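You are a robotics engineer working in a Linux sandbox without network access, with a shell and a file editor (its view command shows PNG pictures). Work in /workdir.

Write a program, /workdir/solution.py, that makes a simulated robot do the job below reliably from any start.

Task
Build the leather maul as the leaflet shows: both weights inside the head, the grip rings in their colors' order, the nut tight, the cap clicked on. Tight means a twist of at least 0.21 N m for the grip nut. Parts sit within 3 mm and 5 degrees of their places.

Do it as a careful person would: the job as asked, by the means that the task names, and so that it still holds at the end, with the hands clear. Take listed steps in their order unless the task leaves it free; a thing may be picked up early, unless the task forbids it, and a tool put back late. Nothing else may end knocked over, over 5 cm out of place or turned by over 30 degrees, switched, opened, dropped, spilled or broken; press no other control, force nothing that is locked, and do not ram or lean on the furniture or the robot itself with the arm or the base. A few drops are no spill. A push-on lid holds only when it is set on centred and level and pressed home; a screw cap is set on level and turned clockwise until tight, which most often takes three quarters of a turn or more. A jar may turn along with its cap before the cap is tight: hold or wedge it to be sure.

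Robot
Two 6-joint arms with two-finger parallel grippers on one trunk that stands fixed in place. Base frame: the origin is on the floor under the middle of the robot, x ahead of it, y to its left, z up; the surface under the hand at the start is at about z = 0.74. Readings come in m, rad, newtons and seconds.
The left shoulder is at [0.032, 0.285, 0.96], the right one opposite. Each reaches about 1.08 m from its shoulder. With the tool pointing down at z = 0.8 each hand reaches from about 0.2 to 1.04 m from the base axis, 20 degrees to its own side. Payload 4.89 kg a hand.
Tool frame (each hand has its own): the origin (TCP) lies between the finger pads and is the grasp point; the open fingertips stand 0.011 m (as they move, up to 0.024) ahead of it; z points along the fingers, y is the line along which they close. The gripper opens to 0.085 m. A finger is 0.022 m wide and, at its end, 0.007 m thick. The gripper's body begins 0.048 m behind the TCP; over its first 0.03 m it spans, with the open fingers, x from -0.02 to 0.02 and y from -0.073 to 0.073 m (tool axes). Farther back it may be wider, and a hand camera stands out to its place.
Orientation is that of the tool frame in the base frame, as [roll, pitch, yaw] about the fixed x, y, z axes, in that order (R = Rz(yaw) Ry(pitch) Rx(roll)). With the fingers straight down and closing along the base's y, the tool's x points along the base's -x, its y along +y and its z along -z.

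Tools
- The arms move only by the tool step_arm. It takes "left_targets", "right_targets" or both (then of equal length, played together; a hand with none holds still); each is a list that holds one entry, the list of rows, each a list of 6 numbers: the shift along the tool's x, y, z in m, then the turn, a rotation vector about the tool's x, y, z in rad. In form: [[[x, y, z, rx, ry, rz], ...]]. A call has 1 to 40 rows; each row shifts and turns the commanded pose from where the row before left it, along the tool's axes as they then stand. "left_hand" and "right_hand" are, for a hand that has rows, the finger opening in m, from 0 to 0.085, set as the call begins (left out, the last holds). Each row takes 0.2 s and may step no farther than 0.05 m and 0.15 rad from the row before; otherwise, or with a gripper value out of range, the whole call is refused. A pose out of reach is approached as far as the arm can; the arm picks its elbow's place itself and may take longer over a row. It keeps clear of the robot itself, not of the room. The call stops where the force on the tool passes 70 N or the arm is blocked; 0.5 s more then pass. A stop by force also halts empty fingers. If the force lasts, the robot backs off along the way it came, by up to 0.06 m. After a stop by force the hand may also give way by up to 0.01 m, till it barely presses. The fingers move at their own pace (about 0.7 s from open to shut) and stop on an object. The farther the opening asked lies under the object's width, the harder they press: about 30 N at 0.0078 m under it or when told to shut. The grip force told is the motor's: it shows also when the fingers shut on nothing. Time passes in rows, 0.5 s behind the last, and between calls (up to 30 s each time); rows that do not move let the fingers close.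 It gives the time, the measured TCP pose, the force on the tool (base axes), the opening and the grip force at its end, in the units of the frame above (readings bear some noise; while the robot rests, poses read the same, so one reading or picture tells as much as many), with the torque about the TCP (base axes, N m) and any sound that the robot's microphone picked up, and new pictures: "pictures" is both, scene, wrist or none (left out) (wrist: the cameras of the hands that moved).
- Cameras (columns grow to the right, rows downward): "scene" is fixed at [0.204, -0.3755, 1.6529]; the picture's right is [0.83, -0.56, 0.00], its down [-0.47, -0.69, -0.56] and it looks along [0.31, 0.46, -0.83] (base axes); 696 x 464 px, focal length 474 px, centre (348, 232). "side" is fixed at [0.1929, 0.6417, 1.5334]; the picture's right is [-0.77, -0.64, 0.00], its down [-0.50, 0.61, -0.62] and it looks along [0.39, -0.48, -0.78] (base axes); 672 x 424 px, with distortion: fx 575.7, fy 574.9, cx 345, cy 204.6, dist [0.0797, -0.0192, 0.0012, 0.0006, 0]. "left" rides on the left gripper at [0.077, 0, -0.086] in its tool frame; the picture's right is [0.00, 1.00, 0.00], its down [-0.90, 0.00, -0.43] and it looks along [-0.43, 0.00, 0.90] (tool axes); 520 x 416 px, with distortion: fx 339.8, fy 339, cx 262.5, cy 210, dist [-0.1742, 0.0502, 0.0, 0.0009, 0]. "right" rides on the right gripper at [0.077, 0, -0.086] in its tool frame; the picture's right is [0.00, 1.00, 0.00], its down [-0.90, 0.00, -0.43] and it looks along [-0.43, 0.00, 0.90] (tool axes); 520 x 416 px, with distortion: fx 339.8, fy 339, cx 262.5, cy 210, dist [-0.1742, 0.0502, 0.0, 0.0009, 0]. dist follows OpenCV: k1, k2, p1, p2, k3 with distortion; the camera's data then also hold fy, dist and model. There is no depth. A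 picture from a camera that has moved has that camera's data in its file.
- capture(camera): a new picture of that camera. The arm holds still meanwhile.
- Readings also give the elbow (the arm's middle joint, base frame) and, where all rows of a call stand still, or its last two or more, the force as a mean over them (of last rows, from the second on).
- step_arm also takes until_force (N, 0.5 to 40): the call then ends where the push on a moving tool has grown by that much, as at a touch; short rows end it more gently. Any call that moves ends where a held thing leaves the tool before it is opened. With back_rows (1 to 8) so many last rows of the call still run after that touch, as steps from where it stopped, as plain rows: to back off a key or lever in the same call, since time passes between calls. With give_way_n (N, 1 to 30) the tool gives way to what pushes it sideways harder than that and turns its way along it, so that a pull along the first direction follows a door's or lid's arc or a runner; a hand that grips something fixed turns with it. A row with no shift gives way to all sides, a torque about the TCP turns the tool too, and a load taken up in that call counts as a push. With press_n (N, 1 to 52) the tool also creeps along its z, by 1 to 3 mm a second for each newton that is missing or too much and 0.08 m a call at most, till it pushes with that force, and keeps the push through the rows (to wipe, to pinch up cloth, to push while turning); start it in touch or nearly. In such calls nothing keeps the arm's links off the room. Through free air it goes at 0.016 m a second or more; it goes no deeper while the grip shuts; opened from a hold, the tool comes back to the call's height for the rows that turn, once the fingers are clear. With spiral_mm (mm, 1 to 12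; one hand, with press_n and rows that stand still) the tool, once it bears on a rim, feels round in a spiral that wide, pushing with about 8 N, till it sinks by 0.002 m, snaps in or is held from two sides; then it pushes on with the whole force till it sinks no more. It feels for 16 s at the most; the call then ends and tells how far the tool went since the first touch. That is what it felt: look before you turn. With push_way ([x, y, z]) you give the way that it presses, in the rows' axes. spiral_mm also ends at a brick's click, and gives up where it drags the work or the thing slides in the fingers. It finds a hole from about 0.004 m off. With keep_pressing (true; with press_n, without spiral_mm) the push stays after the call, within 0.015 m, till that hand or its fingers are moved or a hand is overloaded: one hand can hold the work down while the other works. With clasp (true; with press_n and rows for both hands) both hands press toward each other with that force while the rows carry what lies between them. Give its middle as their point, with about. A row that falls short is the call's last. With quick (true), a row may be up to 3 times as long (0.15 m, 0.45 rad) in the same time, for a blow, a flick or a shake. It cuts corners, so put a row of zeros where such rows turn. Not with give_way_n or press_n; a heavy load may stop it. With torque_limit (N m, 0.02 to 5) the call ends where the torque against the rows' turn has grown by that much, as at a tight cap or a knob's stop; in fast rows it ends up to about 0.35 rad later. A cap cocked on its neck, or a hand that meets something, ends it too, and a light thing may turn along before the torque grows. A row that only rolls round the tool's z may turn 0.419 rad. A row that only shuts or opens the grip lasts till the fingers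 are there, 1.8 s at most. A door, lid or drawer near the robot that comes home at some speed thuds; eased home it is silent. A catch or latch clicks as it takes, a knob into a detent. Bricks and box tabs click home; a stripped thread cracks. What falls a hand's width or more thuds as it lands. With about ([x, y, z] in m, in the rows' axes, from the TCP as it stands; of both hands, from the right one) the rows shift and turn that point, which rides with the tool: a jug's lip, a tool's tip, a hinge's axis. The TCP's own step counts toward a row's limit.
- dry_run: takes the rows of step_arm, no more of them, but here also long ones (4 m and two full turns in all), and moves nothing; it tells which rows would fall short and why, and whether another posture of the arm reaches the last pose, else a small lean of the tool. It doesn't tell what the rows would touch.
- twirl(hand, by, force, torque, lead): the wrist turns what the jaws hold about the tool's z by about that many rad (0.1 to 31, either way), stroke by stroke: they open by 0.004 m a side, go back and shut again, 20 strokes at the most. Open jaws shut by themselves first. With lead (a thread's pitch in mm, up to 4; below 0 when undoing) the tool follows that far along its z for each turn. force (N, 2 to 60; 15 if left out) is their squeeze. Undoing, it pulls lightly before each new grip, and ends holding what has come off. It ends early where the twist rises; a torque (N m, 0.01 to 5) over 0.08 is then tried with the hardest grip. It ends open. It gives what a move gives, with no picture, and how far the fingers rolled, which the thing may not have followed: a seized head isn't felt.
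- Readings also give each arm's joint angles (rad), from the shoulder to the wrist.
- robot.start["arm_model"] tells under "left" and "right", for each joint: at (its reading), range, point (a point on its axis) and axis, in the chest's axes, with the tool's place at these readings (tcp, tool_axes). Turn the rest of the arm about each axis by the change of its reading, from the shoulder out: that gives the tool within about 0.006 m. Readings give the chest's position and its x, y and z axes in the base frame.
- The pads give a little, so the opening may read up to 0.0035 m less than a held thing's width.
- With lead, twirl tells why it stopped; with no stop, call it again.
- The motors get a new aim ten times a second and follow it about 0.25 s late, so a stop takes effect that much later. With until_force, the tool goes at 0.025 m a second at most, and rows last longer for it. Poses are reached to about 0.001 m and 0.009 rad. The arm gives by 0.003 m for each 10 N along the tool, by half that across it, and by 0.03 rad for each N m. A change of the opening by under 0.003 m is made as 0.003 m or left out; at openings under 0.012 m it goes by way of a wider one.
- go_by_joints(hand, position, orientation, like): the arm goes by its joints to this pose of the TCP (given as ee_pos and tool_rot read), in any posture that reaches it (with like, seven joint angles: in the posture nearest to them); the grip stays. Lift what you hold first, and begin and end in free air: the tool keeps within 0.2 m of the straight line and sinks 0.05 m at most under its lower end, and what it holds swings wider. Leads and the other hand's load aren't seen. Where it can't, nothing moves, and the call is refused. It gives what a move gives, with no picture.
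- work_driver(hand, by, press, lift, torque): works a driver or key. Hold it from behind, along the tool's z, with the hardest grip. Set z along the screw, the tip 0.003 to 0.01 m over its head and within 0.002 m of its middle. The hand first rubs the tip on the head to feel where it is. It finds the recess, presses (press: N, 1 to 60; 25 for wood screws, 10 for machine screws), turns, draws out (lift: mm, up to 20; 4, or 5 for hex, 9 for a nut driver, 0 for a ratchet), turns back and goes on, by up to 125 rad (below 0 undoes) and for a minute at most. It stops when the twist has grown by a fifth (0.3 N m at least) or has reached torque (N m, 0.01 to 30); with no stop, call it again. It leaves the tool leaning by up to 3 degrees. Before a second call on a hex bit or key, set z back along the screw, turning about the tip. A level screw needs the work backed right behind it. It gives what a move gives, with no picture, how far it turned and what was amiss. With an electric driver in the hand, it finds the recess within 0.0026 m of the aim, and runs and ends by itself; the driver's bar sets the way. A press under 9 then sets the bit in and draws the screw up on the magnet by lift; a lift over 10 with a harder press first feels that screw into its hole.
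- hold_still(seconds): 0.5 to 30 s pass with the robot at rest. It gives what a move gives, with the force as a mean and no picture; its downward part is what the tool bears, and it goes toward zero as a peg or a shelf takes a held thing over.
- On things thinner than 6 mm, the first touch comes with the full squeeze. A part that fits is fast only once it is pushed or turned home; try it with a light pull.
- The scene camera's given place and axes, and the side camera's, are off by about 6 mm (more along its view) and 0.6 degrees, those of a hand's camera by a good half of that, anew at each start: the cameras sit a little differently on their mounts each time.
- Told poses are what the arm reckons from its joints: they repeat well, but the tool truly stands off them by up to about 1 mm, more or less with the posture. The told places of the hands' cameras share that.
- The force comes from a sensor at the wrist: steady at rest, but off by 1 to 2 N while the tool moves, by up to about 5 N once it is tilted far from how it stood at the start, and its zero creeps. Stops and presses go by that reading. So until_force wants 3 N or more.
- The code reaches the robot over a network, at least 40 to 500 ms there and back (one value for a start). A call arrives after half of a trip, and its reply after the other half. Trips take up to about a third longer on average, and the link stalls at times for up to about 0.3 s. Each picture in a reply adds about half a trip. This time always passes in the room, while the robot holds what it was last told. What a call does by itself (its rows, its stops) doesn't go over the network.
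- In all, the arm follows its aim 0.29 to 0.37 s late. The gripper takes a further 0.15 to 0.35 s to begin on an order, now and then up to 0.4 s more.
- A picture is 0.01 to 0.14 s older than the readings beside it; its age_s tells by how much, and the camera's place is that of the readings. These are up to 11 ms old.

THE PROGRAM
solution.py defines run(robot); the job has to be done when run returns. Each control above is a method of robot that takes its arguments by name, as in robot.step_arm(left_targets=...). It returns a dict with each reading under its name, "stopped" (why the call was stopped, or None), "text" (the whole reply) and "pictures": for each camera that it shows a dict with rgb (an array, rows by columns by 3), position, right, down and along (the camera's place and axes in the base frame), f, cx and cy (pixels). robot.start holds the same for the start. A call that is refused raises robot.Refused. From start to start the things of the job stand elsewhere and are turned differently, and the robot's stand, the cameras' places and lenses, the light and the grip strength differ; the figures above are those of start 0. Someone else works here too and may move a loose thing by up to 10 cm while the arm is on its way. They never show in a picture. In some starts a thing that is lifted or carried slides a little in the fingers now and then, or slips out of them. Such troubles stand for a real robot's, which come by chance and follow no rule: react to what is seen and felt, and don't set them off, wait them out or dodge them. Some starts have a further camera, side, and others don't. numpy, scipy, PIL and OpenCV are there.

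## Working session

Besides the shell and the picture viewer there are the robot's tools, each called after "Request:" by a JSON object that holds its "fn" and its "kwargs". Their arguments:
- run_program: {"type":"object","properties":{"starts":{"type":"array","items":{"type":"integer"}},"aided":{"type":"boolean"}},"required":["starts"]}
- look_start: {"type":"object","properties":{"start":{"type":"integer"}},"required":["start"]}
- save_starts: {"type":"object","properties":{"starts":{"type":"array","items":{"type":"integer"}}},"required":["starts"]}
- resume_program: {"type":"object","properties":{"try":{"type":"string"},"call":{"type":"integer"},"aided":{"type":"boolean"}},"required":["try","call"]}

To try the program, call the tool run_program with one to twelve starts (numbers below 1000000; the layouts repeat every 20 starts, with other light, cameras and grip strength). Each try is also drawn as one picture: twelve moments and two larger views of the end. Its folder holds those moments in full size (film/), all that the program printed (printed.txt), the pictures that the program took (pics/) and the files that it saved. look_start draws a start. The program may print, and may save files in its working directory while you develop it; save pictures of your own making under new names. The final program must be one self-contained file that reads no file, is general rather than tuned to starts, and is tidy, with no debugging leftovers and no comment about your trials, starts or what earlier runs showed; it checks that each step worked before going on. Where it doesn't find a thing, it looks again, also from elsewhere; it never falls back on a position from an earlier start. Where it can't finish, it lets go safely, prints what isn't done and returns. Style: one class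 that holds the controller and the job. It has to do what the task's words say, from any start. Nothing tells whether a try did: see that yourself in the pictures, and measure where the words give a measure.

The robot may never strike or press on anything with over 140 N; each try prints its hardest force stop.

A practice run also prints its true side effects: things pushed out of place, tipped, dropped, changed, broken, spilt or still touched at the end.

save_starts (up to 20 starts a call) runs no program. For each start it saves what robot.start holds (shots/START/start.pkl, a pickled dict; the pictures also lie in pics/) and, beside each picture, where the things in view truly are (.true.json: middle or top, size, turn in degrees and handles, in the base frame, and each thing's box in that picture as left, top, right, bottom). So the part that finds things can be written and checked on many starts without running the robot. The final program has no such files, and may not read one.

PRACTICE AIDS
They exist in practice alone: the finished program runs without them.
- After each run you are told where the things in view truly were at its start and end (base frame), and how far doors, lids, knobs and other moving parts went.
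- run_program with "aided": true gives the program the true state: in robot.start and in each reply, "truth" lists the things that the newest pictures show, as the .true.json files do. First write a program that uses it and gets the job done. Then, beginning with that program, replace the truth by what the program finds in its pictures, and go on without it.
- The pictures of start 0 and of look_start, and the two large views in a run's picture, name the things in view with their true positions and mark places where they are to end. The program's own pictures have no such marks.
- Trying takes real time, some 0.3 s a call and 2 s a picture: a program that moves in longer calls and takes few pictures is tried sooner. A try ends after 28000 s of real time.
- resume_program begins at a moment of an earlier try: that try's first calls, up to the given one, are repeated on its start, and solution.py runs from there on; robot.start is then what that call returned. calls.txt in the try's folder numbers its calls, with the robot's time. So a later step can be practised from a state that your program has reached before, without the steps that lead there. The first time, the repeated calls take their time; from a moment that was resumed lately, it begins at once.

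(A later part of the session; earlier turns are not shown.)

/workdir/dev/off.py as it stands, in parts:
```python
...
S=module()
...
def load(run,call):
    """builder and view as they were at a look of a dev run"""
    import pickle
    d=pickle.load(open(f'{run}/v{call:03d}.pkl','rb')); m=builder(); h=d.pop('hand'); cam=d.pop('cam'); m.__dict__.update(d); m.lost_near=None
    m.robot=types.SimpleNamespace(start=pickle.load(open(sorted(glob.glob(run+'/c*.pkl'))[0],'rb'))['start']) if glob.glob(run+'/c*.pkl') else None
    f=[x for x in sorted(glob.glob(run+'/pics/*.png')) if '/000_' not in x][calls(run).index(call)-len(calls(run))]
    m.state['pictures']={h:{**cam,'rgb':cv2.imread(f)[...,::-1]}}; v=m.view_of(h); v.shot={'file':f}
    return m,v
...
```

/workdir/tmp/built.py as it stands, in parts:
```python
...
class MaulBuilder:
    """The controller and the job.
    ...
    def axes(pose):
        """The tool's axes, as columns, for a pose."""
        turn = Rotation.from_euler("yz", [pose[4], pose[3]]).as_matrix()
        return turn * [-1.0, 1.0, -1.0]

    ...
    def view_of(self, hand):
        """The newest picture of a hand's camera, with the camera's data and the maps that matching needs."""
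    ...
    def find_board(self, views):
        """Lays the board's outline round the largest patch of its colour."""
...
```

```bash
cd /workdir; cat dev/p2_vision.py
```

```text
    # -------------------------------------------------------------- pictures

    def view_of(self, hand):
        """The newest picture of a hand's camera, with the camera's data and the maps that matching needs."""
        picture, (place, axes) = self.state["pictures"][hand], self.tool(hand)
        image = cv2.GaussianBlur(np.asarray(picture["rgb"], np.float32), (0, 0), 0.7)
        logs = np.log(image + 25.0)
        du, dv = (cv2.Sobel(logs, cv2.CV_32F, *order, scale=0.125) for order in ((1, 0), (0, 1)))
        uu, vv, uv = (np.sum(a * b, axis=2) for a, b in ((du, du), (dv, dv), (du, dv)))
        around = cv2.GaussianBlur(uu + vv, (0, 0), 2.0)
        floor = 0.3 * around + 4 * np.median(around) + 0.0004
        view = SimpleNamespace(
            hand=hand, image=image, tool=(place, axes), place=place + axes @ self.eye[hand],
            axes=np.array([picture["right"], picture["down"], picture["along"]], float).T,
            focus=np.array([picture["f"], picture.get("fy", picture["f"])]),
            centre=np.array([picture["cx"], picture["cy"]]), dist=np.array(picture.get("dist", np.zeros(5))),
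            edges=np.dstack([uu - vv, 2 * uv]) / (uu + vv + floor)[..., None],
            free=np.ones(image.shape[:2], np.uint8), peaks={})
        self.mask_fingers(view)
        view.edges *= view.free[..., None]
        self.mark_board(view)
        return view

    def mark_board(self, view):
        """Marks the pixels of the board's colour, and notes how that colour looks to the view's camera."""
        tints, usable = self.tints(view.image), (view.free > 0) & (view.image.max(axis=2) < 250)
        view.tint = self.board_tint.get(view.hand, BOARD_TINT)
        for spread in (BOARD_SPREAD if view.hand in self.board_tint else 2 * BOARD_SPREAD, BOARD_SPREAD):
            view.board = usable & np.all(np.abs(tints - view.tint) < spread, axis=2)
            if view.board.mean() > 0.05:
                view.tint = self.board_tint[view.hand] = np.median(tints[view.board], axis=0)

    @staticmethod
    def tints(colours):
        """Colours as logs of green, of red over green and of blue over green."""
        red, green, blue = np.moveaxis(np.log(colours + 8.0), -1, 0)
        return np.stack([green, red - green, blue - green], axis=-1)

    def mask_fingers(self, view):
        """Marks the pixels that the hand's own fingers and palm hide."""
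        place, axes = view.tool
        low, high = (corner[:6] for corner in self.hand_boxes(self.opening(view.hand)))
        share = np.array(list(np.ndindex(4, 4, 4))) / 3
        for a, b in zip(low, high):
            pixels = self.project(view, (a + share * (b - a)) @ axes.T + place)
            cv2.fillConvexPoly(view.free, cv2.convexHull(np.clip(pixels, -2000, 2000).astype(np.int32)), 0)
        view.free[int(self.project(view, place + axes @ PALM_EDGE)[1]):] = 0
        margin = 5 if view.hand in self.mount else 25
        view.free = cv2.erode(view.free, np.ones((margin, margin), np.uint8))

    def camera(self, view):
        """A view's place and axes, set right by what is known of the camera's mount."""
        if view.hand not in self.mount:
            return view.place, view.axes
        shift, turn = self.mount[view.hand]
        return view.place + view.axes @ shift, view.axes @ turn

    def project(self, view, points):
        """The pixels at which points show."""
        place, axes = self.camera(view)
        local = (points - place) @ axes
        depth = np.maximum(local[..., 2], 0.01)
        x, y = (np.minimum(np.maximum(local[..., i] / depth, -2.0), 2.0) for i in (0, 1))
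        k1, k2, p1, p2, k3 = view.dist
        square = x * x + y * y
        scale = 1 + square * (k1 + square * (k2 + square * k3)) + 2 * (p2 * x + p1 * y)
        return np.stack([x * scale + p2 * square, y * scale + p1 * square], axis=-1) * view.focus + view.centre

    def unproject(self, view, pixels, z):
        """The points at a height that show at pixels."""
        lens = np.array([[view.focus[0], 0, view.centre[0]], [0, view.focus[1], view.centre[1]], [0, 0, 1]])
        flat = cv2.undistortPoints(np.array(pixels, float).reshape(-1, 1, 2), lens, view.dist)[:, 0]
        place, axes = self.camera(view)
        rays = np.c_[flat, np.ones(len(flat))] @ axes.T
        return place + rays * ((z - place[2]) / np.minimum(rays[:, 2], -1e-3))[:, None]

    @staticmethod
    def sample(image, pixels):
        """An image's values at pixels; zero outside it."""
        flat = pixels.reshape(-1, 2)
        maps = np.zeros((len(flat) // 256 + 1, 256, 2), np.float32)
        maps.reshape(-1, 2)[:len(flat)] = flat
        values = cv2.remap(image, maps, None, cv2.INTER_LINEAR, borderMode=cv2.BORDER_CONSTANT)
        return values.reshape(-1, *image.shape[2:])[:len(flat)].reshape(*pixels.shape[:-1], *image.shape[2:])

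    # -------------------------------------------------------------- outlines

    @staticmethod
    def part(kind, base, axis=UP):
        return SimpleNamespace(kind=kind, base=np.array(base, float), axis=np.array(axis, float))

    @staticmethod
    def middle(part):
        """The middle of a part; for the core, of its foot."""
        return part.base + part.axis * (FOOT_HEIGHT if part.kind == "core" else HEIGHT[part.kind]) / 2

    @staticmethod
    @cache
    def samples(kind, spacing):
        """Samples along a kind's rims and along its section, some mm apart, each as columns."""
        section = np.array(SECTIONS[kind]) / 1000
        steps = np.diff(section, axis=0)
        lengths = np.linalg.norm(steps, axis=1)
        ways = steps / lengths[:, None]
        rims, flanks = [], []
        for i, (r, h) in enumerate(section):
            count = int(2000 * np.pi * r / spacing) + 6
            sides = np.r_[ways[max(i - 1, 0)], ways[min(i, len(ways) - 1)]]
            rims += [(r, h, np.cos(angle), np.sin(angle), *sides, CREASES[kind].get(i, 0.0))
                     for angle in (np.arange(count) + 0.5) * 2 * np.pi / count]
        for corner, way, length in zip(section, ways, lengths):
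            count = int(1000 * length / spacing) if abs(way[1]) > 0.1 else 0
            flanks += [(*(corner + way * length * (i + 0.5) / count), *way, side)
                       for i in range(count) for side in (-1, 1)]
        return np.array(rims).T, np.array(flanks).T

    def contour(self, eye, part, spacing):
        """Points, tangents and weights along a part's rims and flanks as seen from a place."""
        height = (eye - part.base) @ part.axis
        toward = eye - part.base - height * part.axis
        distance = np.linalg.norm(toward) + 1e-12
        u = toward / distance if distance > 1e-6 else self.across(part.axis)[0]
        frame = np.array([u, np.cross(part.axis, u), part.axis])
        rims, flanks = self.samples(part.kind, spacing)
        r, h, cos, sin, dr, dh, next_dr, next_dh, crease = rims
        before = (distance * cos - r) * dh > (height - h) * dr
        after = (distance * cos - r) * next_dh > (height - h) * next_dr
        rims = np.array([r * cos, r * sin, h, -sin, cos, 0 * h, np.where(before & after, crease, before | after)])
        r, h, dr, dh, side = flanks
        cos = (r + (height - h) * dr / dh) / distance
        sin = side * np.sqrt(np.maximum(1 - cos ** 2, 0.0))
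        flanks = np.array([r * cos, r * sin, h, dr * cos, dr * sin, dh, np.abs(cos) < 0.98])
        rows = np.hstack([rims, flanks]).T
        rows = rows[rows[:, 6] > 0]
        return part.base + rows[:, :3] @ frame, rows[:, 3:6] @ frame, rows[:, 6]

    @staticmethod
    def hidden(eye, points, part, margin):
        """Which points lie behind a part, taken thicker by a margin, as seen from a place."""
        along = (points - part.base) @ part.axis
        rise = (eye - points) @ part.axis + 1e-12
        start = points - part.base - np.outer(along, part.axis)
        run = eye - points - np.outer(rise, part.axis)
        nearest = -np.sum(start * run, axis=1) / (np.sum(run * run, axis=1) + 1e-12)
        solids = [(RADIUS[part.kind], 0.0, HEIGHT[part.kind])]
        if part.kind == "core":
            solids = [(RADIUS["core"], 0.0, FOOT_HEIGHT), (ROD_RADIUS, FOOT_HEIGHT, 0.19)]
        behind = np.zeros(len(points), bool)
        for radius, low, high in solids:
            ends = (np.array([[low - margin], [high + margin]]) - along) / rise
            first, last = np.maximum(ends.min(axis=0), 0.0), np.minimum(ends.max(axis=0), 1.0)
            closest = start + run * np.clip(nearest, first, last)[:, None]
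            behind |= (first < last) & (np.linalg.norm(closest, axis=1) < radius + margin)
        return behind

    def outline(self, view, parts, others=()):
        """The edges of parts that a view can show: points, pixels, normals, weights and the share in sight."""
        eye = self.camera(view)[0]
        pieces, whole = [], 0.0
        for part in parts:
            spacing = np.clip(np.round(4000 * np.linalg.norm(eye - self.middle(part)) / view.focus[0]) / 2, 0.5, 3)
            points, tangents, weights = self.contour(eye, part, spacing)
            keep = np.ones(len(points), bool)
            for body in parts:
                if body is not part or part.kind == "core":
                    keep &= ~self.hidden(eye, points, body, -0.0006)
            whole += weights[keep].sum()
            sight = (part.base - eye) / np.linalg.norm(part.base - eye)
            for body in others:
                aside = body.base - eye - sight * ((body.base - eye) @ sight)
                if aside @ aside < (HEIGHT[body.kind] + HEIGHT[part.kind] + 0.06) ** 2:
                    keep &= ~self.hidden(eye, points, body, 0.001)
            pieces.append(np.c_[points, tangents, weights][keep])
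        pieces = np.vstack(pieces)
        pixels = self.project(view, pieces[:, :3])
        keep = self.sample(view.free, pixels + 3) * self.sample(view.free, pixels - 3) > 0
        pieces = pieces[keep]
        outline = self.traced(view, pieces[:, :3], pieces[:, 3:6], pieces[:, 6])
        outline.share = outline.weights.sum() / max(whole, 1e-9)
        return outline

    def traced(self, view, points, tangents, weights):
        """An outline in a view; its pattern is what the view's edges hold along it where it fits."""
        pixels = self.project(view, points)
        du, dv = (self.project(view, points + 1e-4 * tangents) - pixels).T
        nu, nv = np.array([dv, -du]) / (np.hypot(du, dv) + 1e-12)
        pattern = np.c_[nu * nu - nv * nv, 2 * nu * nv] * (weights / (weights.sum() + 1e-9))[:, None]
        return SimpleNamespace(points=points, pixels=pixels, normals=np.c_[nu, nv], weights=weights, pattern=pattern)

    def agreement(self, view, outline, pixels):
        """How well edges run along an outline laid at pixels (one set or many), from 0 to about 0.8."""
        return np.einsum("...ij,ij->...", self.sample(view.edges, pixels), outline.pattern)

    @staticmethod
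    def both_ways(outline):
        """An outline's pattern as two, along and across its main way; a mere straight edge fits only one."""
        main, weights = outline.pattern.sum(axis=0), np.linalg.norm(outline.pattern, axis=1)
        cosines = outline.pattern @ main / (weights * np.linalg.norm(main) + 1e-12)
        shares = 1 + np.array([cosines, -cosines])
        return (shares / (shares @ weights + 1e-9)[:, None])[..., None] * outline.pattern

    def edge_offsets(self, view, outline, span):
        """How far along its normal the picture's edge lies from each point of an outline, and how clear it is."""
        offsets = np.arange(-span - 1, span + 1.01, 0.5)
        pixels = outline.pixels[:, None] + offsets[:, None] * outline.normals[:, None]
        colours = self.sample(view.image, pixels)
        slopes = np.linalg.norm(colours[:, 2:] - colours[:, :-2], axis=2)
        left, mid, right = slopes[:, :-2], slopes[:, 1:-1], slopes[:, 2:]
        peaks = (mid >= left) & (mid > right)
        best = np.argmax(peaks * mid * np.exp(-(offsets[2:-2] / span) ** 2), axis=1)
        left, mid, right, found = (np.take_along_axis(a, best[:, None], 1)[:, 0] for a in (left, mid, right, peaks))
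        fine = 0.25 * (left - right) / np.minimum(left - 2 * mid + right, -1e-6)
        clear = mid ** 2 / (mid ** 2 + (3.0 + 0.03 * colours.mean(axis=(1, 2))) ** 2)
        return offsets[2:-2][best] + fine * found, found * clear

    def moved(self, parts, twist, pivot):
        """Parts shifted and turned about a pivot by a twist (shift, rotation vector)."""
        turn = Rotation.from_rotvec(twist[3:]).as_matrix()
        return [self.part(p.kind, pivot + twist[:3] + turn @ (p.base - pivot), turn @ p.axis) for p in parts]

    def refine(self, views, parts, freedoms, others=(), spans=(3, 2, 1.5, 1.5)):
        """Parts moved as one onto the edges in views; freedoms are the twists that they may be off by."""
        pivot, freedoms = self.middle(parts[0]), np.array(freedoms, float)
        amounts, now = np.zeros(len(freedoms)), parts
        for span in spans:
            normal, push = np.eye(len(freedoms)), -amounts
            for view in views:
                outline = self.outline(view, now, others)
                if len(outline.points) < 8:
                    continue
                offsets, clear = self.edge_offsets(view, outline, span)
                motions = freedoms[:, None, :3] + np.cross(freedoms[:, None, 3:], outline.points - pivot)
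                slides = (self.project(view, outline.points + 0.01 * motions) - outline.pixels) / 0.01
                rates = np.sum(slides * outline.normals, axis=2)
                weights = outline.weights * clear / (1 + (2.5 * offsets / span) ** 2)
                normal, push = normal + (rates * weights) @ rates.T, push + rates @ (weights * offsets)
            amounts = amounts + np.linalg.solve(normal, push)
            now = self.moved(parts, amounts @ freedoms, pivot)
        return now

    def slide(self, view, parts, shifts, others=()):
        """Parts shifted by the one of many shifts that lays them best on a view's edges."""
        outline = self.outline(view, parts, others)
        scores = np.concatenate([self.agreement(view, outline, self.project(view, outline.points + some[:, None]))
                                 for some in np.array_split(shifts, len(shifts) // 200 + 1)])
        return self.moved(parts, np.r_[shifts[np.argmax(scores)], 0, 0, 0], np.zeros(3))

    @staticmethod
    def grid(first, second, span, step):
        """Shifts within a span in the plane of two directions."""
        steps = np.arange(-span, span + step / 2, step)
        return (steps[:, None, None] * first + steps[:, None] * second).reshape(-1, 3)

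    def colour_fit(self, view, part):
        """How well the colour that a view shows where a part lies suits its kind, from 0 to 1."""
        eye, middle = self.camera(view)[0], self.middle(part)
        toward = (eye - middle) / np.linalg.norm(eye - middle)
        rise = toward @ part.axis
        angles = np.linspace(0, 2 * np.pi, 16, endpoint=False)[:, None]
        if abs(rise) > 0.5:
            u, v = self.across(part.axis)
            points = (middle + np.sign(rise) * (middle - part.base)
                      + 0.7 * RADIUS[part.kind] * (np.cos(angles) * u + np.sin(angles) * v))
        else:
            outward = (toward - rise * part.axis) / np.sqrt(1 - rise ** 2)
            points = middle + RADIUS[part.kind] * outward + 0.6 * np.cos(angles) * (middle - part.base)
        tint = np.median(self.tints(self.sample(view.image, self.project(view, points))), axis=0) - view.tint
        off = (tint - np.clip(tint, *COLOURS[part.kind])) / [0.4, 0.13, 0.13]
        return np.exp(-0.5 * off @ off * (1.0 if part.axis[2] > 0.95 else 0.3))

    def rating(self, views, part, others=()):
        """How well a part's outline and colour fit the views that show it; None if none does."""
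        ratings, weights = [], []
        for view in views:
            outline = self.outline(view, [part], others)
            if outline.share > (0.3 if part.kind == "core" else 0.6):
                colour = self.colour_fit(view, part) if outline.share > 0.8 else 0.9
                edges = np.tensordot(self.both_ways(outline), self.sample(view.edges, outline.pixels))
                ratings.append(edges.min() * (0.4 + 0.6 * colour))
                weights.append(outline.share ** 4)
        return np.average(ratings, weights=weights) if ratings else None
```

```bash
cd /workdir; cat dev/p5_plan.py; cat dev/wrap.py; cat dev/tests.py; cat dev/off.py
```

```text
    # -------------------------------------------------------------- planning

    @staticmethod
    def width(kind):
        """How wide a kind is where the fingers take it."""
        return 2 * (ROD_RADIUS if kind == "core" else RADIUS[kind])

    def facing(self, part, axes):
        """A part with its top toward a hand, if it has no way up of its own."""
        if part.kind in ONE_WAY_UP or part.axis @ axes[:, 2] < 0:
            return part
        return self.part(part.kind, part.base + HEIGHT[part.kind] * part.axis, -part.axis)

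    def grasp(self, part, yaw, lean):
        """The pose that takes a part by its side, the pads just clear of its underside and of the ground."""
        if abs(part.axis[2]) < 0.99:
            yaw += (np.arctan2(part.axis[1], part.axis[0]) - yaw + np.pi / 2) % np.pi - np.pi / 2
        pose = np.r_[0.0, 0.0, 0.0, yaw, lean]
        axes, width = self.axes(pose), self.width(part.kind)
        part = self.facing(part, axes)
        height = np.abs(part.axis @ axes) @ [0.011, 0.0, 0.008] + GRIP_HEIGHT.get(part.kind, 0.002)
        pose[:3] = part.base + height * part.axis - (self.reach(width) - 0.008) * axes[:, 2]
        return self.shifted(pose, max(0.0, 0.0015 - self.pad_height(pose, width + PLAY)) * UP)

    def as_held(self, part, place, axes):
        """How a part lies in a tool that has shut on it."""
        held = self.in_tool(self.facing(part, axes), place, axes)
        held.base[1] = held.axis[1] = 0.0
        held.axis /= np.linalg.norm(held.axis)
        return held

    def grasps(self, hand, part, leans):
        """The poses with room to take a part, the handiest first."""
        obstacles, opening, found = self.obstacles(part), self.width(part.kind) + PLAY, []
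        yaws = YAWS
        if abs(part.axis[2]) < 0.99:
            yaws = np.arctan2(part.axis[1], part.axis[0]) + np.pi * np.arange(-2, 3)
        own = self.part_points(part)
        for rank, lean in enumerate(np.radians(leans)):
            for yaw in yaws[np.abs(yaws) < 3.8]:
                pose = self.grasp(part, yaw, lean)
                around = np.vstack([obstacles, own[np.linalg.norm(own[:, :3] - pose[:3], axis=1) > 0.06]])
                room = self.gap(hand, pose, opening, around)
                if room >= MIN_GAP:
                    turning = abs(yaw - 0.5 * self.pose(hand)[3])
                    found.append((0.45 * rank + 0.1 * turning - 60 * min(room, 0.016), pose))
        return [pose for _, pose in sorted(found, key=lambda option: option[0])]

    def plan_pick(self, part, leans, placing):
        """A hand, and its way to a grasp after which placing finds a way on; None if there is none."""
        between = part.base if self.core is None else (2 * part.base + self.core.base) / 3
        for hand in self.hands_for(between):
            self.park(self.other(hand))
            obstacles, hopeless = self.obstacles(part), Counter()
            for pose in self.grasps(hand, part, leans):
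                held = self.as_held(part, pose[:3], self.axes(pose))
                slant = round(self.upright_lean(held), 1)
                if hopeless[slant] < 2:
                    found = self.route(hand, pose, self.width(part.kind) + PLAY, obstacles)
                    if found and placing(hand, held, obstacles, (pose, found[1])):
                        return hand, found[0]
                    hopeless[slant] += bool(found)
        return None

    @staticmethod
    def upright_lean(held):
        """The hand's lean at which a held part stands upright."""
        return np.arctan2(held.axis[0], -held.axis[2])

    def holding(self, held, base, yaw):
        """The pose that holds a part upright with its base at a place."""
        pose = np.r_[0.0, 0.0, 0.0, yaw, self.upright_lean(held)]
        return self.shifted(pose, base - self.axes(pose) @ held.base)

    def look_pose(self, hand, held, yaw):
        """The pose over the rod's tip, just so far aside that the camera sees the maul past the held part."""
        pose = self.holding(held, np.zeros(3), 0.0)
        x, _, z = pose[:3] + self.axes(pose) @ self.eye[hand]
        slope = min((-RADIUS[held.kind] - x) / (z - height) for height in (0.0, HEIGHT[held.kind]))
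        aside = max(0.0, 0.012 - x - slope * (z + 0.03), 0.025 - x - slope * (z + 0.03 + HEIGHT["core"]))
        return self.holding(held, self.on_rod(HEIGHT["core"] + 0.03) + aside * np.r_[np.cos(yaw), np.sin(yaw), 0], yaw)

    def plan_thread(self, hand, held, obstacles, start):
        """The way to the look pose and the height at which to let a part go on the rod; None if there is none."""
        seat, opening, options = self.seat(self.built), self.width(held.kind) + PLAY, []
        for yaw in YAWS:
            for height in np.arange(seat, min(seat + MAX_SLIDE + 0.001, max(0.18, seat + 0.001)), 0.008):
                room = self.gap(hand, self.holding(held, self.on_rod(height), yaw), opening, obstacles)
                if room > 0.0025:
                    turning = abs(yaw - 0.7 * start[0][3])
                    options.append((round(height - seat, 2) * 100 + turning, yaw, height))
                    break
        for _, yaw, height in sorted(options):
            look = self.look_pose(hand, held, yaw)
            found = self.route(hand, look, opening, obstacles, self.part_points(held), start)
            down = [self.holding(held, self.on_rod(z), yaw) for z in (HEIGHT["core"] + 0.03, height)]
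            if found and self.way_gap(hand, down, opening, obstacles, start=(look, found[1]))[0] > 0.002:
                return found[0], height
        return None

    def plan_set_down(self, hand, held, obstacles, start):
        """The way to a pose that sets a held part on a free spot, upright or else on its side; or None."""
        way, lean = self.plan_stand_up(hand, held, obstacles, start), self.upright_lean(held)
        if way or held.kind == "core" or abs(lean) < np.pi / 4:
            return way
        return self.plan_spot(hand, held, obstacles, start, lean - np.sign(lean) * np.pi / 2)

    def plan_stand_up(self, hand, held, obstacles, start):
        """The way to a pose that stands a held part upright on a free spot, or None."""
        lean = self.upright_lean(held)
        return self.plan_spot(hand, held, obstacles, start, lean) if abs(lean) < np.radians(100) else None

    def plan_spot(self, hand, held, obstacles, start, lean):
        """The way to a pose, at this lean, that rests a held part on a free spot; or None."""
        opening, load = self.width(held.kind) + PLAY, self.part_points(held)
        away_from = self.in_base(held, start[0][:3], self.axes(start[0])).base
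        for spot in self.free_spots(RADIUS[held.kind], away_from)[:6]:
            for yaw in sorted(YAWS[::2], key=lambda angle: abs(angle - 0.7 * start[0][3])):
                pose = np.r_[0.0, 0.0, 0.0, yaw, lean]
                axes = self.axes(pose)
                pose[:3] = spot - np.r_[(axes @ self.middle(held))[:2], np.min(load[:, :3] @ axes[2])]
                room = self.gap(hand, pose, opening, obstacles, load=load)
                if room > MIN_GAP and self.pad_height(pose, opening) > -0.003:
                    found = self.route(hand, pose, opening, obstacles, load, start)
                    if found:
                        return found[0]
        return None

    def nut_grasp(self):
        """The pose that takes the nut on the rod, the fingertips well clear of the pommel disc."""
        return self.grasp(self.part("nut", self.on_rod(self.nut_height + 0.0025)), 0.0, 0.0)

    def plan_hold(self):
        """The hand that turns the nut and the other one's way to the maul's foot; None if there is none."""
        obstacles, foot, pose = self.obstacles(), self.part("collar", self.core.base), self.nut_grasp()
        for hand in HANDS:
            self.park(hand)
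        for turner in self.hands_for(self.core.base):
            holder = self.other(turner)
            joints = self.way_gap(turner, [self.at_height(pose, self.safe_height()), pose], 0.04, obstacles)[1]
            if joints is None:
                continue
            sweep = np.vstack([self.arm_balls(turner, pose, joints), np.r_[pose[:3] + 0.1 * UP, 0.11]])
            for yaw in sorted(YAWS, key=lambda angle: abs(angle - SIDE[holder] * np.radians(110))):
                hold = self.grasp(foot, yaw, np.radians(58))
                hold[:3] += (self.reach(self.width("collar")) - self.reach(2 * RADIUS["core"])) * self.axes(hold)[:, 2]
                back = self.shifted(hold, 0.07 * np.r_[np.cos(yaw), np.sin(yaw), 0.3])
                found = self.route(holder, back, HOLD_OPENING, obstacles)
                if found and self.way_gap(holder, [hold], HOLD_OPENING, np.vstack([obstacles, sweep]),
                                          start=(back, found[1]))[0] > 0.004:
                    return turner, [*found[0], hold]
        return None


# ---- development wrapper
import pickle, time, traceback, os
np.set_printoptions(precision=4, suppress=True, linewidth=200)
def _kind(name):
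    return {'maul core':'core','maul weight':'weight','maul head':'head','brass collar':'collar','pommel disc':'pommel','grip nut':'nut','end cap':'cap'}.get(name,name.replace(' grip',''))
CORES={0: [0.495, -0.071], 1: [0.511, 0.051], 2: [0.63, -0.118], 3: [0.605, 0.075], 4: [0.632, -0.011], 5: [0.596, -0.092], 6: [0.583, 0.134], 7: [0.44, -0.143], 8: [0.514, 0.086], 9: [0.591, -0.048], 10: [0.489, 0.178], 11: [0.578, -0.165], 12: [0.711, 0.061], 13: [0.621, 0.032], 14: [0.56, 0.024], 15: [0.604, 0.175], 16: [0.577, -0.091], 17: [0.533, -0.003], 18: [0.536, -0.052], 19: [0.639, -0.052]}
class Dev(MaulBuilder):
    def __init__(m, robot):
        m.f=open('log.txt','w'); m.calls=0; m.truth=None; m.events=[]
        super().__init__(robot)
    def log(m,*a): print(f"[{m.calls} {m.state.get('time',0):.0f}s]",*a,file=m.f,flush=True)
    def event(m,t): m.events.append(f'{m.calls}:{t}'); m.log('!!',t)
    def extra(m):
        return ' | '.join(l for l in m.state['text'].split('\n') if not l.startswith(('left_','right_','chest','time','left joints','right joints','stops so')) and l)[:200]
    def command(m,hand,rows,opening=None,**o):
        r=super().command(hand,rows,opening,**o); m.calls+=1; s=m.state
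        if 'pictures' in o: m.truth=s.get('truth')
        else: m.log('   ',hand[0],len(rows),o or '',m.pose(hand),'F',s[hand+'_force'],'op',s[hand+'_opening'],s[hand+'_finger_force'],m.extra())
        if 'heard' in s['text'] and 'press_n' not in o: m.event(m.extra())
        return r
    def look(m,hand):
        v=super().look(hand); v.call=m.calls
        pickle.dump(dict(hand=hand,state={k:x for k,x in m.state.items() if k!='pictures'},cam={k:x for k,x in m.state['pictures'][hand].items() if k!='rgb'},**m.snapshot()),open(f'v{m.calls:03d}.pkl','wb'))
        return v
    def snapshot(m): return {k:getattr(m,k) for k in('eye','mount','board','core','parts','held','built','tight','nut_height','board_tint')}
    def err(m,p):
        c=p.base+p.axis*HEIGHT[p.kind]/2
        T=[t for t in m.truth or [] if _kind(t['name'])==p.kind]
        if not T: return ''
        t=min(T,key=lambda t:np.linalg.norm(t['centre']-c))
        return f"err {(1000*(c-t['centre'])).round(1)} tilt {np.degrees(np.arccos(min(1,p.axis[2]))):.1f}/{t['tilt']}"
    def take_stock(m,views,wanted):
        t=time.process_time(); old=m.bodies(); r=super().take_stock(views,wanted)
        m.log('stock',len(views),'views',round(time.process_time()-t),'s missing',r,[f'{p.kind} {p.base.round(3)} {p.axis.round(2)} {p.rating:.2f}' for p in m.bodies() if hasattr(p,'rating') and not any(p is q for q in old) and (len(wanted)<5 or p.rating<0.6 or p.axis[2]<0.99)]); return r
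    def feel_board(m): super().feel_board(); m.log('board top',m.board.top,m.board.centre,m.board.half); m.events.append(f'top {m.board.top:.4f}')
    def review(m,view,target=None):
        old=list(m.parts); r=super().review(view,target)
        gone=[p.kind for p in old if not any(p is q for q in m.parts)]
        if gone: m.event(f'gone {gone}')
        if target is not None: m.log('review',target.kind,m.rating([view],target,m.bodies(target)),m.err(target))
        return r
    def fit_held(m,view,held):
        h,s=super().fit_held(view,held); m.log('held',f'{s:.2f}','slid',(1000*(h.base-held.base)).round(1),m.err(m.in_base(h,*view.tool))); return h,s
    def fit_maul(m,view,others=(),more=0):
        b=m.core.base; r=super().fit_maul(view,others,more); m.log('maul',r,f'{m.score(view,m.maul(more),[*m.parts,*others]):.2f}','moved',(1000*(m.core.base-b)).round(1),m.err(m.core))
        if not r: m.event('no maul')
        return r
    def lower(m,hand,yaw,height,aside=0.0):
        r=super().lower(hand,yaw,height,aside); m.log('lower met',r and round(1000*(r-height),1),'aim',round(height,4))
        if r and r>height+0.004: m.event(f'jam {ORDER[m.built]} at {r:.3f}')
        return r
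    def rod_in_sight(m,hand):
        r=super().rod_in_sight(hand)
        if not r: m.event('rod not in sight')
        return r
    def height_on_rod(m,view,kind,low,high):
        h,s=super().height_on_rod(view,kind,low,high); m.log('seat',kind,f'{s:.2f}',round(1000*(h-m.seat(m.built)),1),round(h,4),m.err(m.part(kind,m.on_rod(h)))); return h,s
    def search(m): m.event(f'search {m.missing()}'); return super().search()
    def set_down(m,hand): m.event('set down '+m.held[hand].kind); return super().set_down(hand)
    def let_go(m):
        import sys; m.event('TROUBLE '+str(sys.exc_info()[1])); return super().let_go()
    def add_next(m):
        pickle.dump({**m.snapshot(),'start':{k:x for k,x in m.robot.start.items() if k in('arm_model','chest axes','chest position')}},open(f'c{m.calls:03d}.pkl','wb')); return super().add_next()
    def tighten(m):
        pickle.dump({**m.snapshot(),'start':{k:x for k,x in m.robot.start.items() if k in('arm_model','chest axes','chest position')}},open(f'c{m.calls:03d}.pkl','wb')); m.log('===== tighten'); return super().tighten()
    def survey(m):
        super().survey(); m.layout=min(CORES,key=lambda n:np.linalg.norm(CORES[n]-m.core.base[:2])) if m.core is not None and m.core.axis[2]>0.9 else 7
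        m.todo=list(TESTS.get(m.layout,[]))
    todo=[]
    def due(m,what):
        if (what,m.built) in m.todo: m.todo.remove((what,m.built)); m.event(f'TEST {what} {ORDER[m.built]}'); return True
    def misplace(m): m.core.base=m.core.base+[0.05,-0.06,0]
    def lose(m,hand): m.set_opening(hand,m.opening(hand)+0.012); m.set_opening(hand,0.0); m.check_hold(hand)
    def aim(m,hand):
        if m.due('before'): m.misplace()
        r=super().aim(hand)
        if m.due('after'): m.misplace()
        if m.due('drop'): m.lose(hand)
        if m.due('tip'):
            m.feel(hand,[m.holding(m.held[hand],m.on_rod(HEIGHT['core']+z),r[0][3]) for z in (0.03,0.005,-0.006)]); m.lose(hand)
        return r
    def pick(m,part,hand,way):
        m.log('===== pick',part.kind,hand,np.degrees(way[-1][3:]).round(),part.base,part.axis); super().pick(part,hand,way)
        if m.due('carry'): m.rise(hand); m.go(hand,[m.shifted(m.pose(hand),0.4*np.r_[(m.core.base-part.base)[:2],0])]); m.lose(hand)
    def plan_hold(m):
        if m.due('hold'): m.misplace()
        return super().plan_hold()
    def flip(m,k):
        m.event('FLIP '+k); p=next(p for p in m.parts if p.kind==k); m.forget(p); m.enter(m.settled(k,m.middle(p),-UP))
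        for _ in range(4):
            if m.parts[-1].axis[2]>0.99: break
            m.relocate([m.parts[-1]])
        p=m.parts[-1]; m.forget(p); m.lost_near=p.base; m.search()
        p=next(p for p in m.parts if p.kind==k); m.event(f'found {p.axis.round(2)} {p.rating:.2f}')
        for _ in range(4):
            p=next(p for p in m.parts if p.kind==k)
            if p.axis[2]>0.99: break
            try: m.relocate([p])
            except Trouble: m.let_go(); m.search()
    def take_step(m):
        for w,k in list(m.todo):
            if w=='flip': m.todo.remove((w,k)); m.flip(k)
        if m.built>=STOP.get(getattr(m,'layout',None),99): raise KeyboardInterrupt
        return super().take_step()
class Proxy:
    def __init__(s,r): s.r=r; s.start=r.start; s.Refused=r.Refused; s.step_arm=r.step_arm; s.hold_still=r.hold_still
    def twirl(s,**k):
        try: st=s.m.state=s.r.twirl(**k)
        except s.Refused as e: s.m.event('twirl refused '+str(e)); s.m.calls+=1; raise
        s.m.calls+=1; s.m.log('twirl',k,s.m.pose(k['hand']),st[k['hand']+'_wrist_torque'],s.m.extra()); return st
def run(robot):
    p=Proxy(robot)
    if RESUME:
        d=pickle.load(open(RESUME,'rb')); p.start={**robot.start,**d.pop('start'),'pictures':{h:{'position':np.zeros(3)} for h in HANDS}}
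    m=p.m=Dev(p)
    if RESUME:
        m.__dict__.update(d); m.survey=lambda:None; m.calibrate=lambda h:None; m.calls=int(RESUME[-7:-4])
    try: m.build()
    except KeyboardInterrupt: pass
    except Exception:
        m.log(traceback.format_exc()); print('CRASH',traceback.format_exc()[-300:])
    print('built',m.built,'tight',m.tight,'t',round(m.state['time']),'cpu',round(time.process_time()),'; '.join(m.events)[:900])
STOP={0:0,1:0,3:0,13:0}
TESTS={0:[('flip','nut'),('flip','cap'),('flip','head')],1:[('flip','cap'),('flip','nut')],3:[('flip','nut'),('flip','cap')],13:[('flip','head'),('flip','cap'),('flip','nut')]}
"""offline harness: saved pictures -> views"""
import json,glob,os,sys,types,numpy as np,cv2
from scipy.spatial.transform import Rotation as Rot
np.set_printoptions(precision=2,suppress=True,linewidth=170)
def module(parts=None):
    fs=parts or sorted(glob.glob('/workdir/dev/p[0-9]_*.py'))
    src=''.join(open(f).read() for f in fs)
    open('/workdir/tmp/built.py','w').write(src)
    M=types.ModuleType('built'); exec(compile(src,'/workdir/tmp/built.py','exec'),M.__dict__); return M
S=module()
def kind(name):
    return {'maul core':'core','maul weight':'weight','maul head':'head','brass collar':'collar','pommel disc':'pommel','grip nut':'nut','end cap':'cap'}.get(name,name.replace(' grip',''))
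def builder():
    m=S.MaulBuilder.__new__(S.MaulBuilder); m.mount={}; m.board_tint={}; m.sightings=[]; m.state={}; m.eye={h:np.array([0.077,0,-0.086]) for h in S.HANDS}; m.tight=False; m.nut_height=S.THREAD_TOP; m.built=0; m.parts=[]; m.core=None; m.stack=[]
    m.board=types.SimpleNamespace(top=0.752); return m
CAM=np.array([[0,1,0],[-np.cos(np.radians(25.4)),0,-np.sin(np.radians(25.4))],[-np.sin(np.radians(25.4)),0,np.cos(np.radians(25.4))]]).T
def shots(run):
    if os.path.exists(run+'/shots.json'):
        sh=json.load(open(run+'/shots.json'))
        for i,x in enumerate(sh): x['file']=f'{run}/shot{i:03d}.png'; x['i']=i
        return sh
    out=[]
    n=int(run.split('start')[-1])%20; th={}
    for f in glob.glob(f'/workdir/shots/{n}/pics/*.true.json'):
        for t in json.load(open(f))['things']: th[(t['name'],tuple(t['centre']))]=t
    for i,f in enumerate(sorted(glob.glob(run+'/pics/*.png'))):
        if '/000_' in f: continue
        c=json.load(open(f[:-4]+'.json')); A=np.array([c['right'],c['down'],c['along']]).T@CAM.T
        out.append(dict(tag='survey',hand=f[:-4].split('_')[-1],cam=c,file=f,i=i,opening=0.085,rot=list(Rot.from_matrix(A).as_euler('xyz')),truth=list(th.values()),n=0))
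    return out
def view(m,x):
    A=Rot.from_euler('xyz',x['rot']).as_matrix(); h=x['hand']
    m.state[h+'_tool_rot']=x['rot']; m.state[h+'_ee_pos']=np.array(x['cam']['position'])-A@[0.077,0,-0.086]
    m.state[h+'_opening']=x['opening']
    m.state['pictures']={h:{**x['cam'],'rgb':cv2.imread(x['file'])[...,::-1]}}; v=m.view_of(h); v.shot=x; v.tool=m.tool(h); return v
def truth(m,x):
    out=[]
    for t in x['truth']:
        k=kind(t['name'])
        if k in S.HEIGHT:
            p=m.part(k,np.array(t['centre'])-[0,0,S.HEIGHT[k]/2]); p.tilt=t['tilt']
            if abs(p.base[2]-0.752)<0.0012: p.base[2]=0.752
            out.append(p)
    return out
def draw(m,v,groups,scale=3,crop=None,others=(),gamma=0.7):
    im=(255*(np.clip(cv2.imread(v.shot['file']) if hasattr(v,'shot') else v.image[...,::-1],0,255)/255.)**gamma).astype(np.uint8)
    im=cv2.resize(im,None,fx=scale,fy=scale,interpolation=cv2.INTER_CUBIC)
    im[cv2.resize(v.free,None,fx=scale,fy=scale,interpolation=0)==0,0]=140
    for g in groups:
        o=m.outline(v,g,others)
        for p,w in zip(o.pixels,o.weights):
            cv2.circle(im,tuple(int(a) for a in np.round((p+0.5)*scale-0.5)),0 if scale<4 else 1,(0,255,0) if w>0.9 else (255,255,0),-1)
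    if crop: im=im[crop[1]*scale:crop[3]*scale,crop[0]*scale:crop[2]*scale]
    return im
def true_view(m,run,x):
    import pickle
    global MOUNTS
    if 'MOUNTS' not in globals(): MOUNTS=pickle.load(open('/workdir/tmp/mounts.pkl','rb'))
    m.mount={h:MOUNTS[run][h][0] for h in S.HANDS}
    v=view(m,x); b=MOUNTS[run][x['hand']][1]; v.place=v.place+b; v.tool=(v.tool[0]+b,v.tool[1]); return v
def R(n,k='010'): return f'/workdir/runs/{k}_start{n}'
def twists(shift=(),turn=()):
    return [np.r_[s,0,0,0] for s in shift]+[np.r_[0,0,0,t] for t in turn]
def load(run,call):
    """builder and view as they were at a look of a dev run"""
    import pickle
    d=pickle.load(open(f'{run}/v{call:03d}.pkl','rb')); m=builder(); h=d.pop('hand'); cam=d.pop('cam'); m.__dict__.update(d); m.lost_near=None
    m.robot=types.SimpleNamespace(start=pickle.load(open(sorted(glob.glob(run+'/c*.pkl'))[0],'rb'))['start']) if glob.glob(run+'/c*.pkl') else None
    f=[x for x in sorted(glob.glob(run+'/pics/*.png')) if '/000_' not in x][calls(run).index(call)-len(calls(run))]
    m.state['pictures']={h:{**cam,'rgb':cv2.imread(f)[...,::-1]}}; v=m.view_of(h); v.shot={'file':f}
    return m,v
def calls(run): return [int(f[-7:-4]) for f in sorted(glob.glob(run+'/v*.pkl'))]
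def run_dir(k,n): return f'/workdir/runs/{k:03d}_start{n}'
```

```bash
cd /workdir; cat > tmp/fb.py <<'E'
import sys,pickle,glob,json,types; sys.path.insert(0,'dev')
from off import *
for n in [*range(20),*range(100,120)]:
    st=pickle.load(open(f'shots/{n}/start.pkl','rb'))
    m=S.MaulBuilder(types.SimpleNamespace(start=st))
    T=[t for f in glob.glob(f'shots/{n}/pics/*.true.json') for t in json.load(open(f))['things'] if 'board' in t['name'] or 'mat' in t['name']]
    try:
        m.find_board([m.view_of(h) for h in S.HANDS]); s=f"{m.board.centre*100} {m.board.half*100} {np.degrees(np.arctan2(m.board.axes[1,0],m.board.axes[0,0])):.1f}"
    except S.Trouble as e: s=str(e)
    print(n,s,[ (t['name'],t.get('centre'),t.get('size')) for t in T[:1]], np.array(st['left_ee_pos']),np.array(st['right_ee_pos']))
E
OMP_NUM_THREADS=1 python3 tmp/fb.py; grep -h 'board top' runs/01[3-7]*/log.txt | head -70 | awk '{print $3,$4,$5,$6,$7,$8,$9,$10,$11,$12}' | head -50
```

```text
0 [64.45  9.38] [16.46 42.61] -0.1 [] [0.53 0.19 1.09] [ 0.61 -0.34  1.08]
1 [63.73  3.57] [16.15 41.65] -0.3 [] [0.52 0.2  1.1 ] [ 0.51 -0.22  1.09]
2 [69.1  4. ] [16.26 41.62] 0.0 [] [0.53 0.19 1.1 ] [ 0.69 -0.34  1.05]
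3 [69.44  4.3 ] [16.27 41.72] 0.2 [] [0.53 0.17 1.12] [ 0.68 -0.38  1.03]
4 [69.12  3.98] [16.01 41.52] 0.5 [] [0.54 0.16 1.09] [ 0.47 -0.3   1.12]
5 [69.2 -5.9] [16.16 41.92] 0.0 [] [0.56 0.04 1.06] [ 0.49 -0.43  1.05]
6 [69.2  3.9] [16.16 42.12] 0.0 [] [0.53 0.17 1.1 ] [ 0.65 -0.4   1.07]
7 [74.52 -1.03] [16.26 41.01] -0.2 [] [0.47 0.05 1.13] [ 0.54 -0.39  1.13]
8 [64.4  8.9] [16.16 41.72] 0.0 [] [0.58 0.27 1.11] [ 0.57 -0.21  1.1 ]
9 [69.4  4.2] [16.57 42.22] 0.0 [] [0.58 0.15 1.07] [ 0.53 -0.34  1.08]
10 [64.4  3.9] [16.33 41.61] 0.4 [] [0.53 0.19 1.03] [ 0.68 -0.29  1.06]
11 [64.25 -6.38] [16.13 41.79] 0.5 [] [0.47 0.04 1.1 ] [ 0.46 -0.42  1.09]
12 [78.1  -1.83] [16.18 36.93] 0.4 [] [0.53 0.17 1.07] [ 0.56 -0.27  1.07]
13 [74.17  3.85] [16.11 41.52] 1.4 [] [0.6  0.26 1.12] [ 0.5  -0.26  1.08]
14 [70.3 -0.9] [16.46 41.52] 0.0 [] [0.58 0.17 1.14] [ 0.53 -0.41  1.13]
15 [69.7  8.8] [16.06 42.02] 0.0 [] [0.7  0.37 1.06] [ 0.51 -0.22  1.14]
16 [ 69.6 -11.3] [16.16 40.91] 0.0 [] [0.47 0.04 1.1 ] [ 0.54 -0.38  1.07]
17 [64.1  -5.45] [16.18 41.5 ] 0.7 [] [0.56 0.07 1.06] [ 0.48 -0.4   1.1 ]
18 [63.95 -4.62] [16.15 41.38] 0.7 [] [0.47 0.07 1.13] [ 0.62 -0.4   1.13]
19 [74.7 -1.2] [16.26 41.82] 0.0 [] [0.55 0.1  1.12] [ 0.49 -0.35  1.06]
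100 [64.5  8.9] [16.26 41.72] 0.0 [] [0.52 0.21 1.11] [ 0.53 -0.19  1.07]
101 [63.69  3.6 ] [16.2  41.79] 0.4 [] [0.58 0.15 1.05] [ 0.49 -0.26  1.14]
102 [69.4  4. ] [16.16 41.62] 0.0 [] [0.57 0.18 1.12] [ 0.55 -0.37  1.14]
103 [69.43  3.97] [16.53 41.66] -0.8 [] [0.57 0.26 1.13] [ 0.59 -0.32  1.06]
104 [69.15  3.84] [15.94 41.63] 0.3 [] [0.58 0.23 1.14] [ 0.52 -0.31  1.09]
105 [69.33 -6.38] [16.22 41.32] -0.4 [] [0.55 0.11 1.11] [ 0.51 -0.32  1.06]
106 [69.7  4.2] [16.46 41.41] 0.0 [] [0.68 0.24 1.03] [ 0.52 -0.2   1.12]
107 [74.8 -0.9] [16.57 41.92] 0.0 [] [0.54 0.16 1.06] [ 0.6  -0.37  1.1 ]
108 [64.66  9.17] [16.37 42.06] -0.4 [] [0.51 0.23 1.07] [ 0.59 -0.3   1.14]
109 [68.93  4.13] [16.17 41.89] 0.7 [] [0.55 0.12 1.11] [ 0.6  -0.26  1.07]
110 [64.81  3.74] [16.04 41.5 ] 0.3 [] [0.61 0.27 1.14] [ 0.63 -0.29  1.06]
111 [64.4 -5.4] [16.36 41.82] 0.0 [] [0.56 0.07 1.08] [ 0.5  -0.35  1.11]
112 [78.1 -0.7] [16.06 38.28] 0.0 [] [0.53 0.19 1.1 ] [ 0.51 -0.23  1.03]
113 [74.37  4.12] [16.19 41.66] -1.1 [] [0.63 0.22 1.12] [ 0.62 -0.25  1.13]
114 [68.81 -1.  ] [16.15 41.41] 0.0 [] [0.55 0.12 1.12] [ 0.6 -0.4  1.1]
115 [69.65  8.57] [16.4  41.24] -0.5 [] [0.55 0.31 1.08] [ 0.52 -0.2   1.12]
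116 [ 69.  -10.7] [16.16 41.11] 0.0 [] [0.55 0.11 1.11] [ 0.49 -0.43  1.07]
117 [63.68 -5.31] [16.09 41.85] 0.7 [] [0.55 0.1  1.11] [ 0.55 -0.33  1.07]
118 [63.32 -4.71] [16.11 41.66] 0.7 [] [0.54 0.14 1.11] [ 0.52 -0.38  1.12]
119 [74.1 -1.4] [15.86 40.81] 0.0 [] [0.62 0.2  1.09] [ 0.59 -0.31  1.11]
board top 0.75219 [0.694 0.04 ] [0.1616 0.4162]  
board top 0.7518900000000001 [0.695 0.04 ] [0.1626 0.4162]  
board top 0.7517750000000001 [0.694 0.04 ] [0.1616 0.4162]  
board top 0.75182 [ 0.695 -0.281] [0.1626 0.197 ] 
board top 0.7519 [ 0.744 -0.009] [0.1616 0.4152]  
board top 0.75218 [0.644 0.092] [0.1616 0.4162]   
board top 0.75212 [0.644 0.039] [0.1616 0.4172]   
board top 0.7517050000000001 [ 0.6445 -0.06 ] [0.1611 0.4161] 
board top 0.7523949999999999 [0.7839 0.0319] [0.1627 0.4182]   
board top 0.7517250000000001 [0.744 0.04 ] [0.1616 0.4162]  
board top 0.7513799999999999 [ 0.694 -0.01 ] [0.1616 0.4162] 
board top 0.751815 [0.695 0.089] [0.1626 0.4172]   
board top 0.752315 [0.645 0.091] [0.1626 0.4172]   
board top 0.752205 [0.6375 0.0388] [0.1624 0.417 ]  
board top 0.7522 [0.695 0.039] [0.1626 0.4172]   
board top 0.75182 [ 0.6948 -0.0604] [0.1618 0.4162]  
board top 0.7518 [0.696 0.041] [0.1616 0.4172]   
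board top 0.750905 [ 0.744 -0.01 ] [0.1616 0.4162] 
board top 0.751315 [0.6951 0.0391] [0.162 0.4154]   
board top 0.7522949999999999 [ 0.695 -0.01 ] [0.1626 0.4162] 
board top 0.7524949999999999 [ 0.696 -0.11 ] [0.1636 0.4162] 
board top 0.75202 [ 0.6395 -0.0559] [0.162 0.4169]  
board top 0.752115 [ 0.6385 -0.0454] [0.1621 0.4172]  
board top 0.75162 [ 0.745 -0.009] [0.1626 0.4172]  
board top 0.752115 [0.645 0.091] [0.1626 0.4172]   
board top 0.7517750000000001 [0.637 0.036] [0.1626 0.4162]   
board top 0.75162 [0.695 0.04 ] [0.1626 0.4182]  
board top 0.7518750000000001 [0.696 0.041] [0.1616 0.4172]   
board top 0.752225 [ 0.745 -0.01 ] [0.1626 0.4162] 
board top 0.75159 [0.645 0.041] [0.1626 0.4172]   
board top 0.752225 [ 0.697 -0.11 ] [0.1626 0.4162] 
board top 0.752175 [ 0.6397 -0.055 ] [0.1621 0.4165] 
board top 0.752315 [ 0.6388 -0.0452] [0.1624 0.4169]  
board top 0.75192 [ 0.746 -0.009] [0.1616 0.4172]  
board top 0.75232 [0.645 0.0907] [0.1626 0.4168]   
board top 0.7523799999999999 [0.637 0.037] [0.1626 0.4172]   
board top 0.752215 [0.695 0.04 ] [0.1626 0.4182]  
board top 0.75228 [0.746 0.082] [0.1636 0.3758]   
```

```bash
cd /workdir; grep -l 'board top 0.75182 \[ 0.695 -0.281' runs/*/log.txt; ls runs/017_start93/pics | head -12; python3 - <<'E'
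import cv2,glob,numpy as np
fs=[f for f in sorted(glob.glob('/workdir/runs/017_start93/pics/000_*.png')) if 'left' in f or 'right' in f]
print(fs)
if fs: cv2.imwrite('/workdir/tmp/a.png',np.hstack([cv2.imread(f) for f in fs]))
E
```

```text
runs/013_start25/log.txt
000_left.json
000_left.png
000_right.json
000_right.png
000_scene.json
000_scene.png
000_side.json
000_side.png
004_left.json
004_left.png
006_left.json
006_left.png
['/workdir/runs/017_start93/pics/000_left.png', '/workdir/runs/017_start93/pics/000_right.png']
```

Request:
{"fn": "save_starts", "kwargs": {"starts": [93]}}

```text
shots/93: start.pkl, pics/000_scene.true.json, pics/000_right.true.json, pics/000_left.true.json, pics/000_side.true.json
```

```bash
cd /workdir; cat > tmp/fb2.py <<'E'
import sys,pickle,glob,json,types; sys.path.insert(0,'dev')
from off import *
n=int(sys.argv[1])
st=pickle.load(open(f'shots/{n}/start.pkl','rb'))
m=S.MaulBuilder(types.SimpleNamespace(start=st))
vs=[m.view_of(h) for h in S.HANDS]
for v in vs: print(v.hand,v.tint,v.board.mean())
m.find_board(vs); print(m.board)
cv2.imwrite('tmp/a.png',np.vstack([np.hstack([st['pictures'][h]['rgb'][...,::-1] for h in S.HANDS]),np.hstack([np.dstack([v.board*255,v.free*128,v.board*255]).astype(np.uint8) for v in vs])]))
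E
OMP_NUM_THREADS=1 python3 tmp/fb2.py 93
```

```text
left [4.75 0.01 0.04] 0.23000184911242605
right [4.81 0.03 0.05] 0.2246255547337278
namespace(top=0.752, centre=array([0.75, 0.18]), axes=array([[ 1., -0.],
       [ 0.,  1.]]), half=array([0.16, 0.27]))
```

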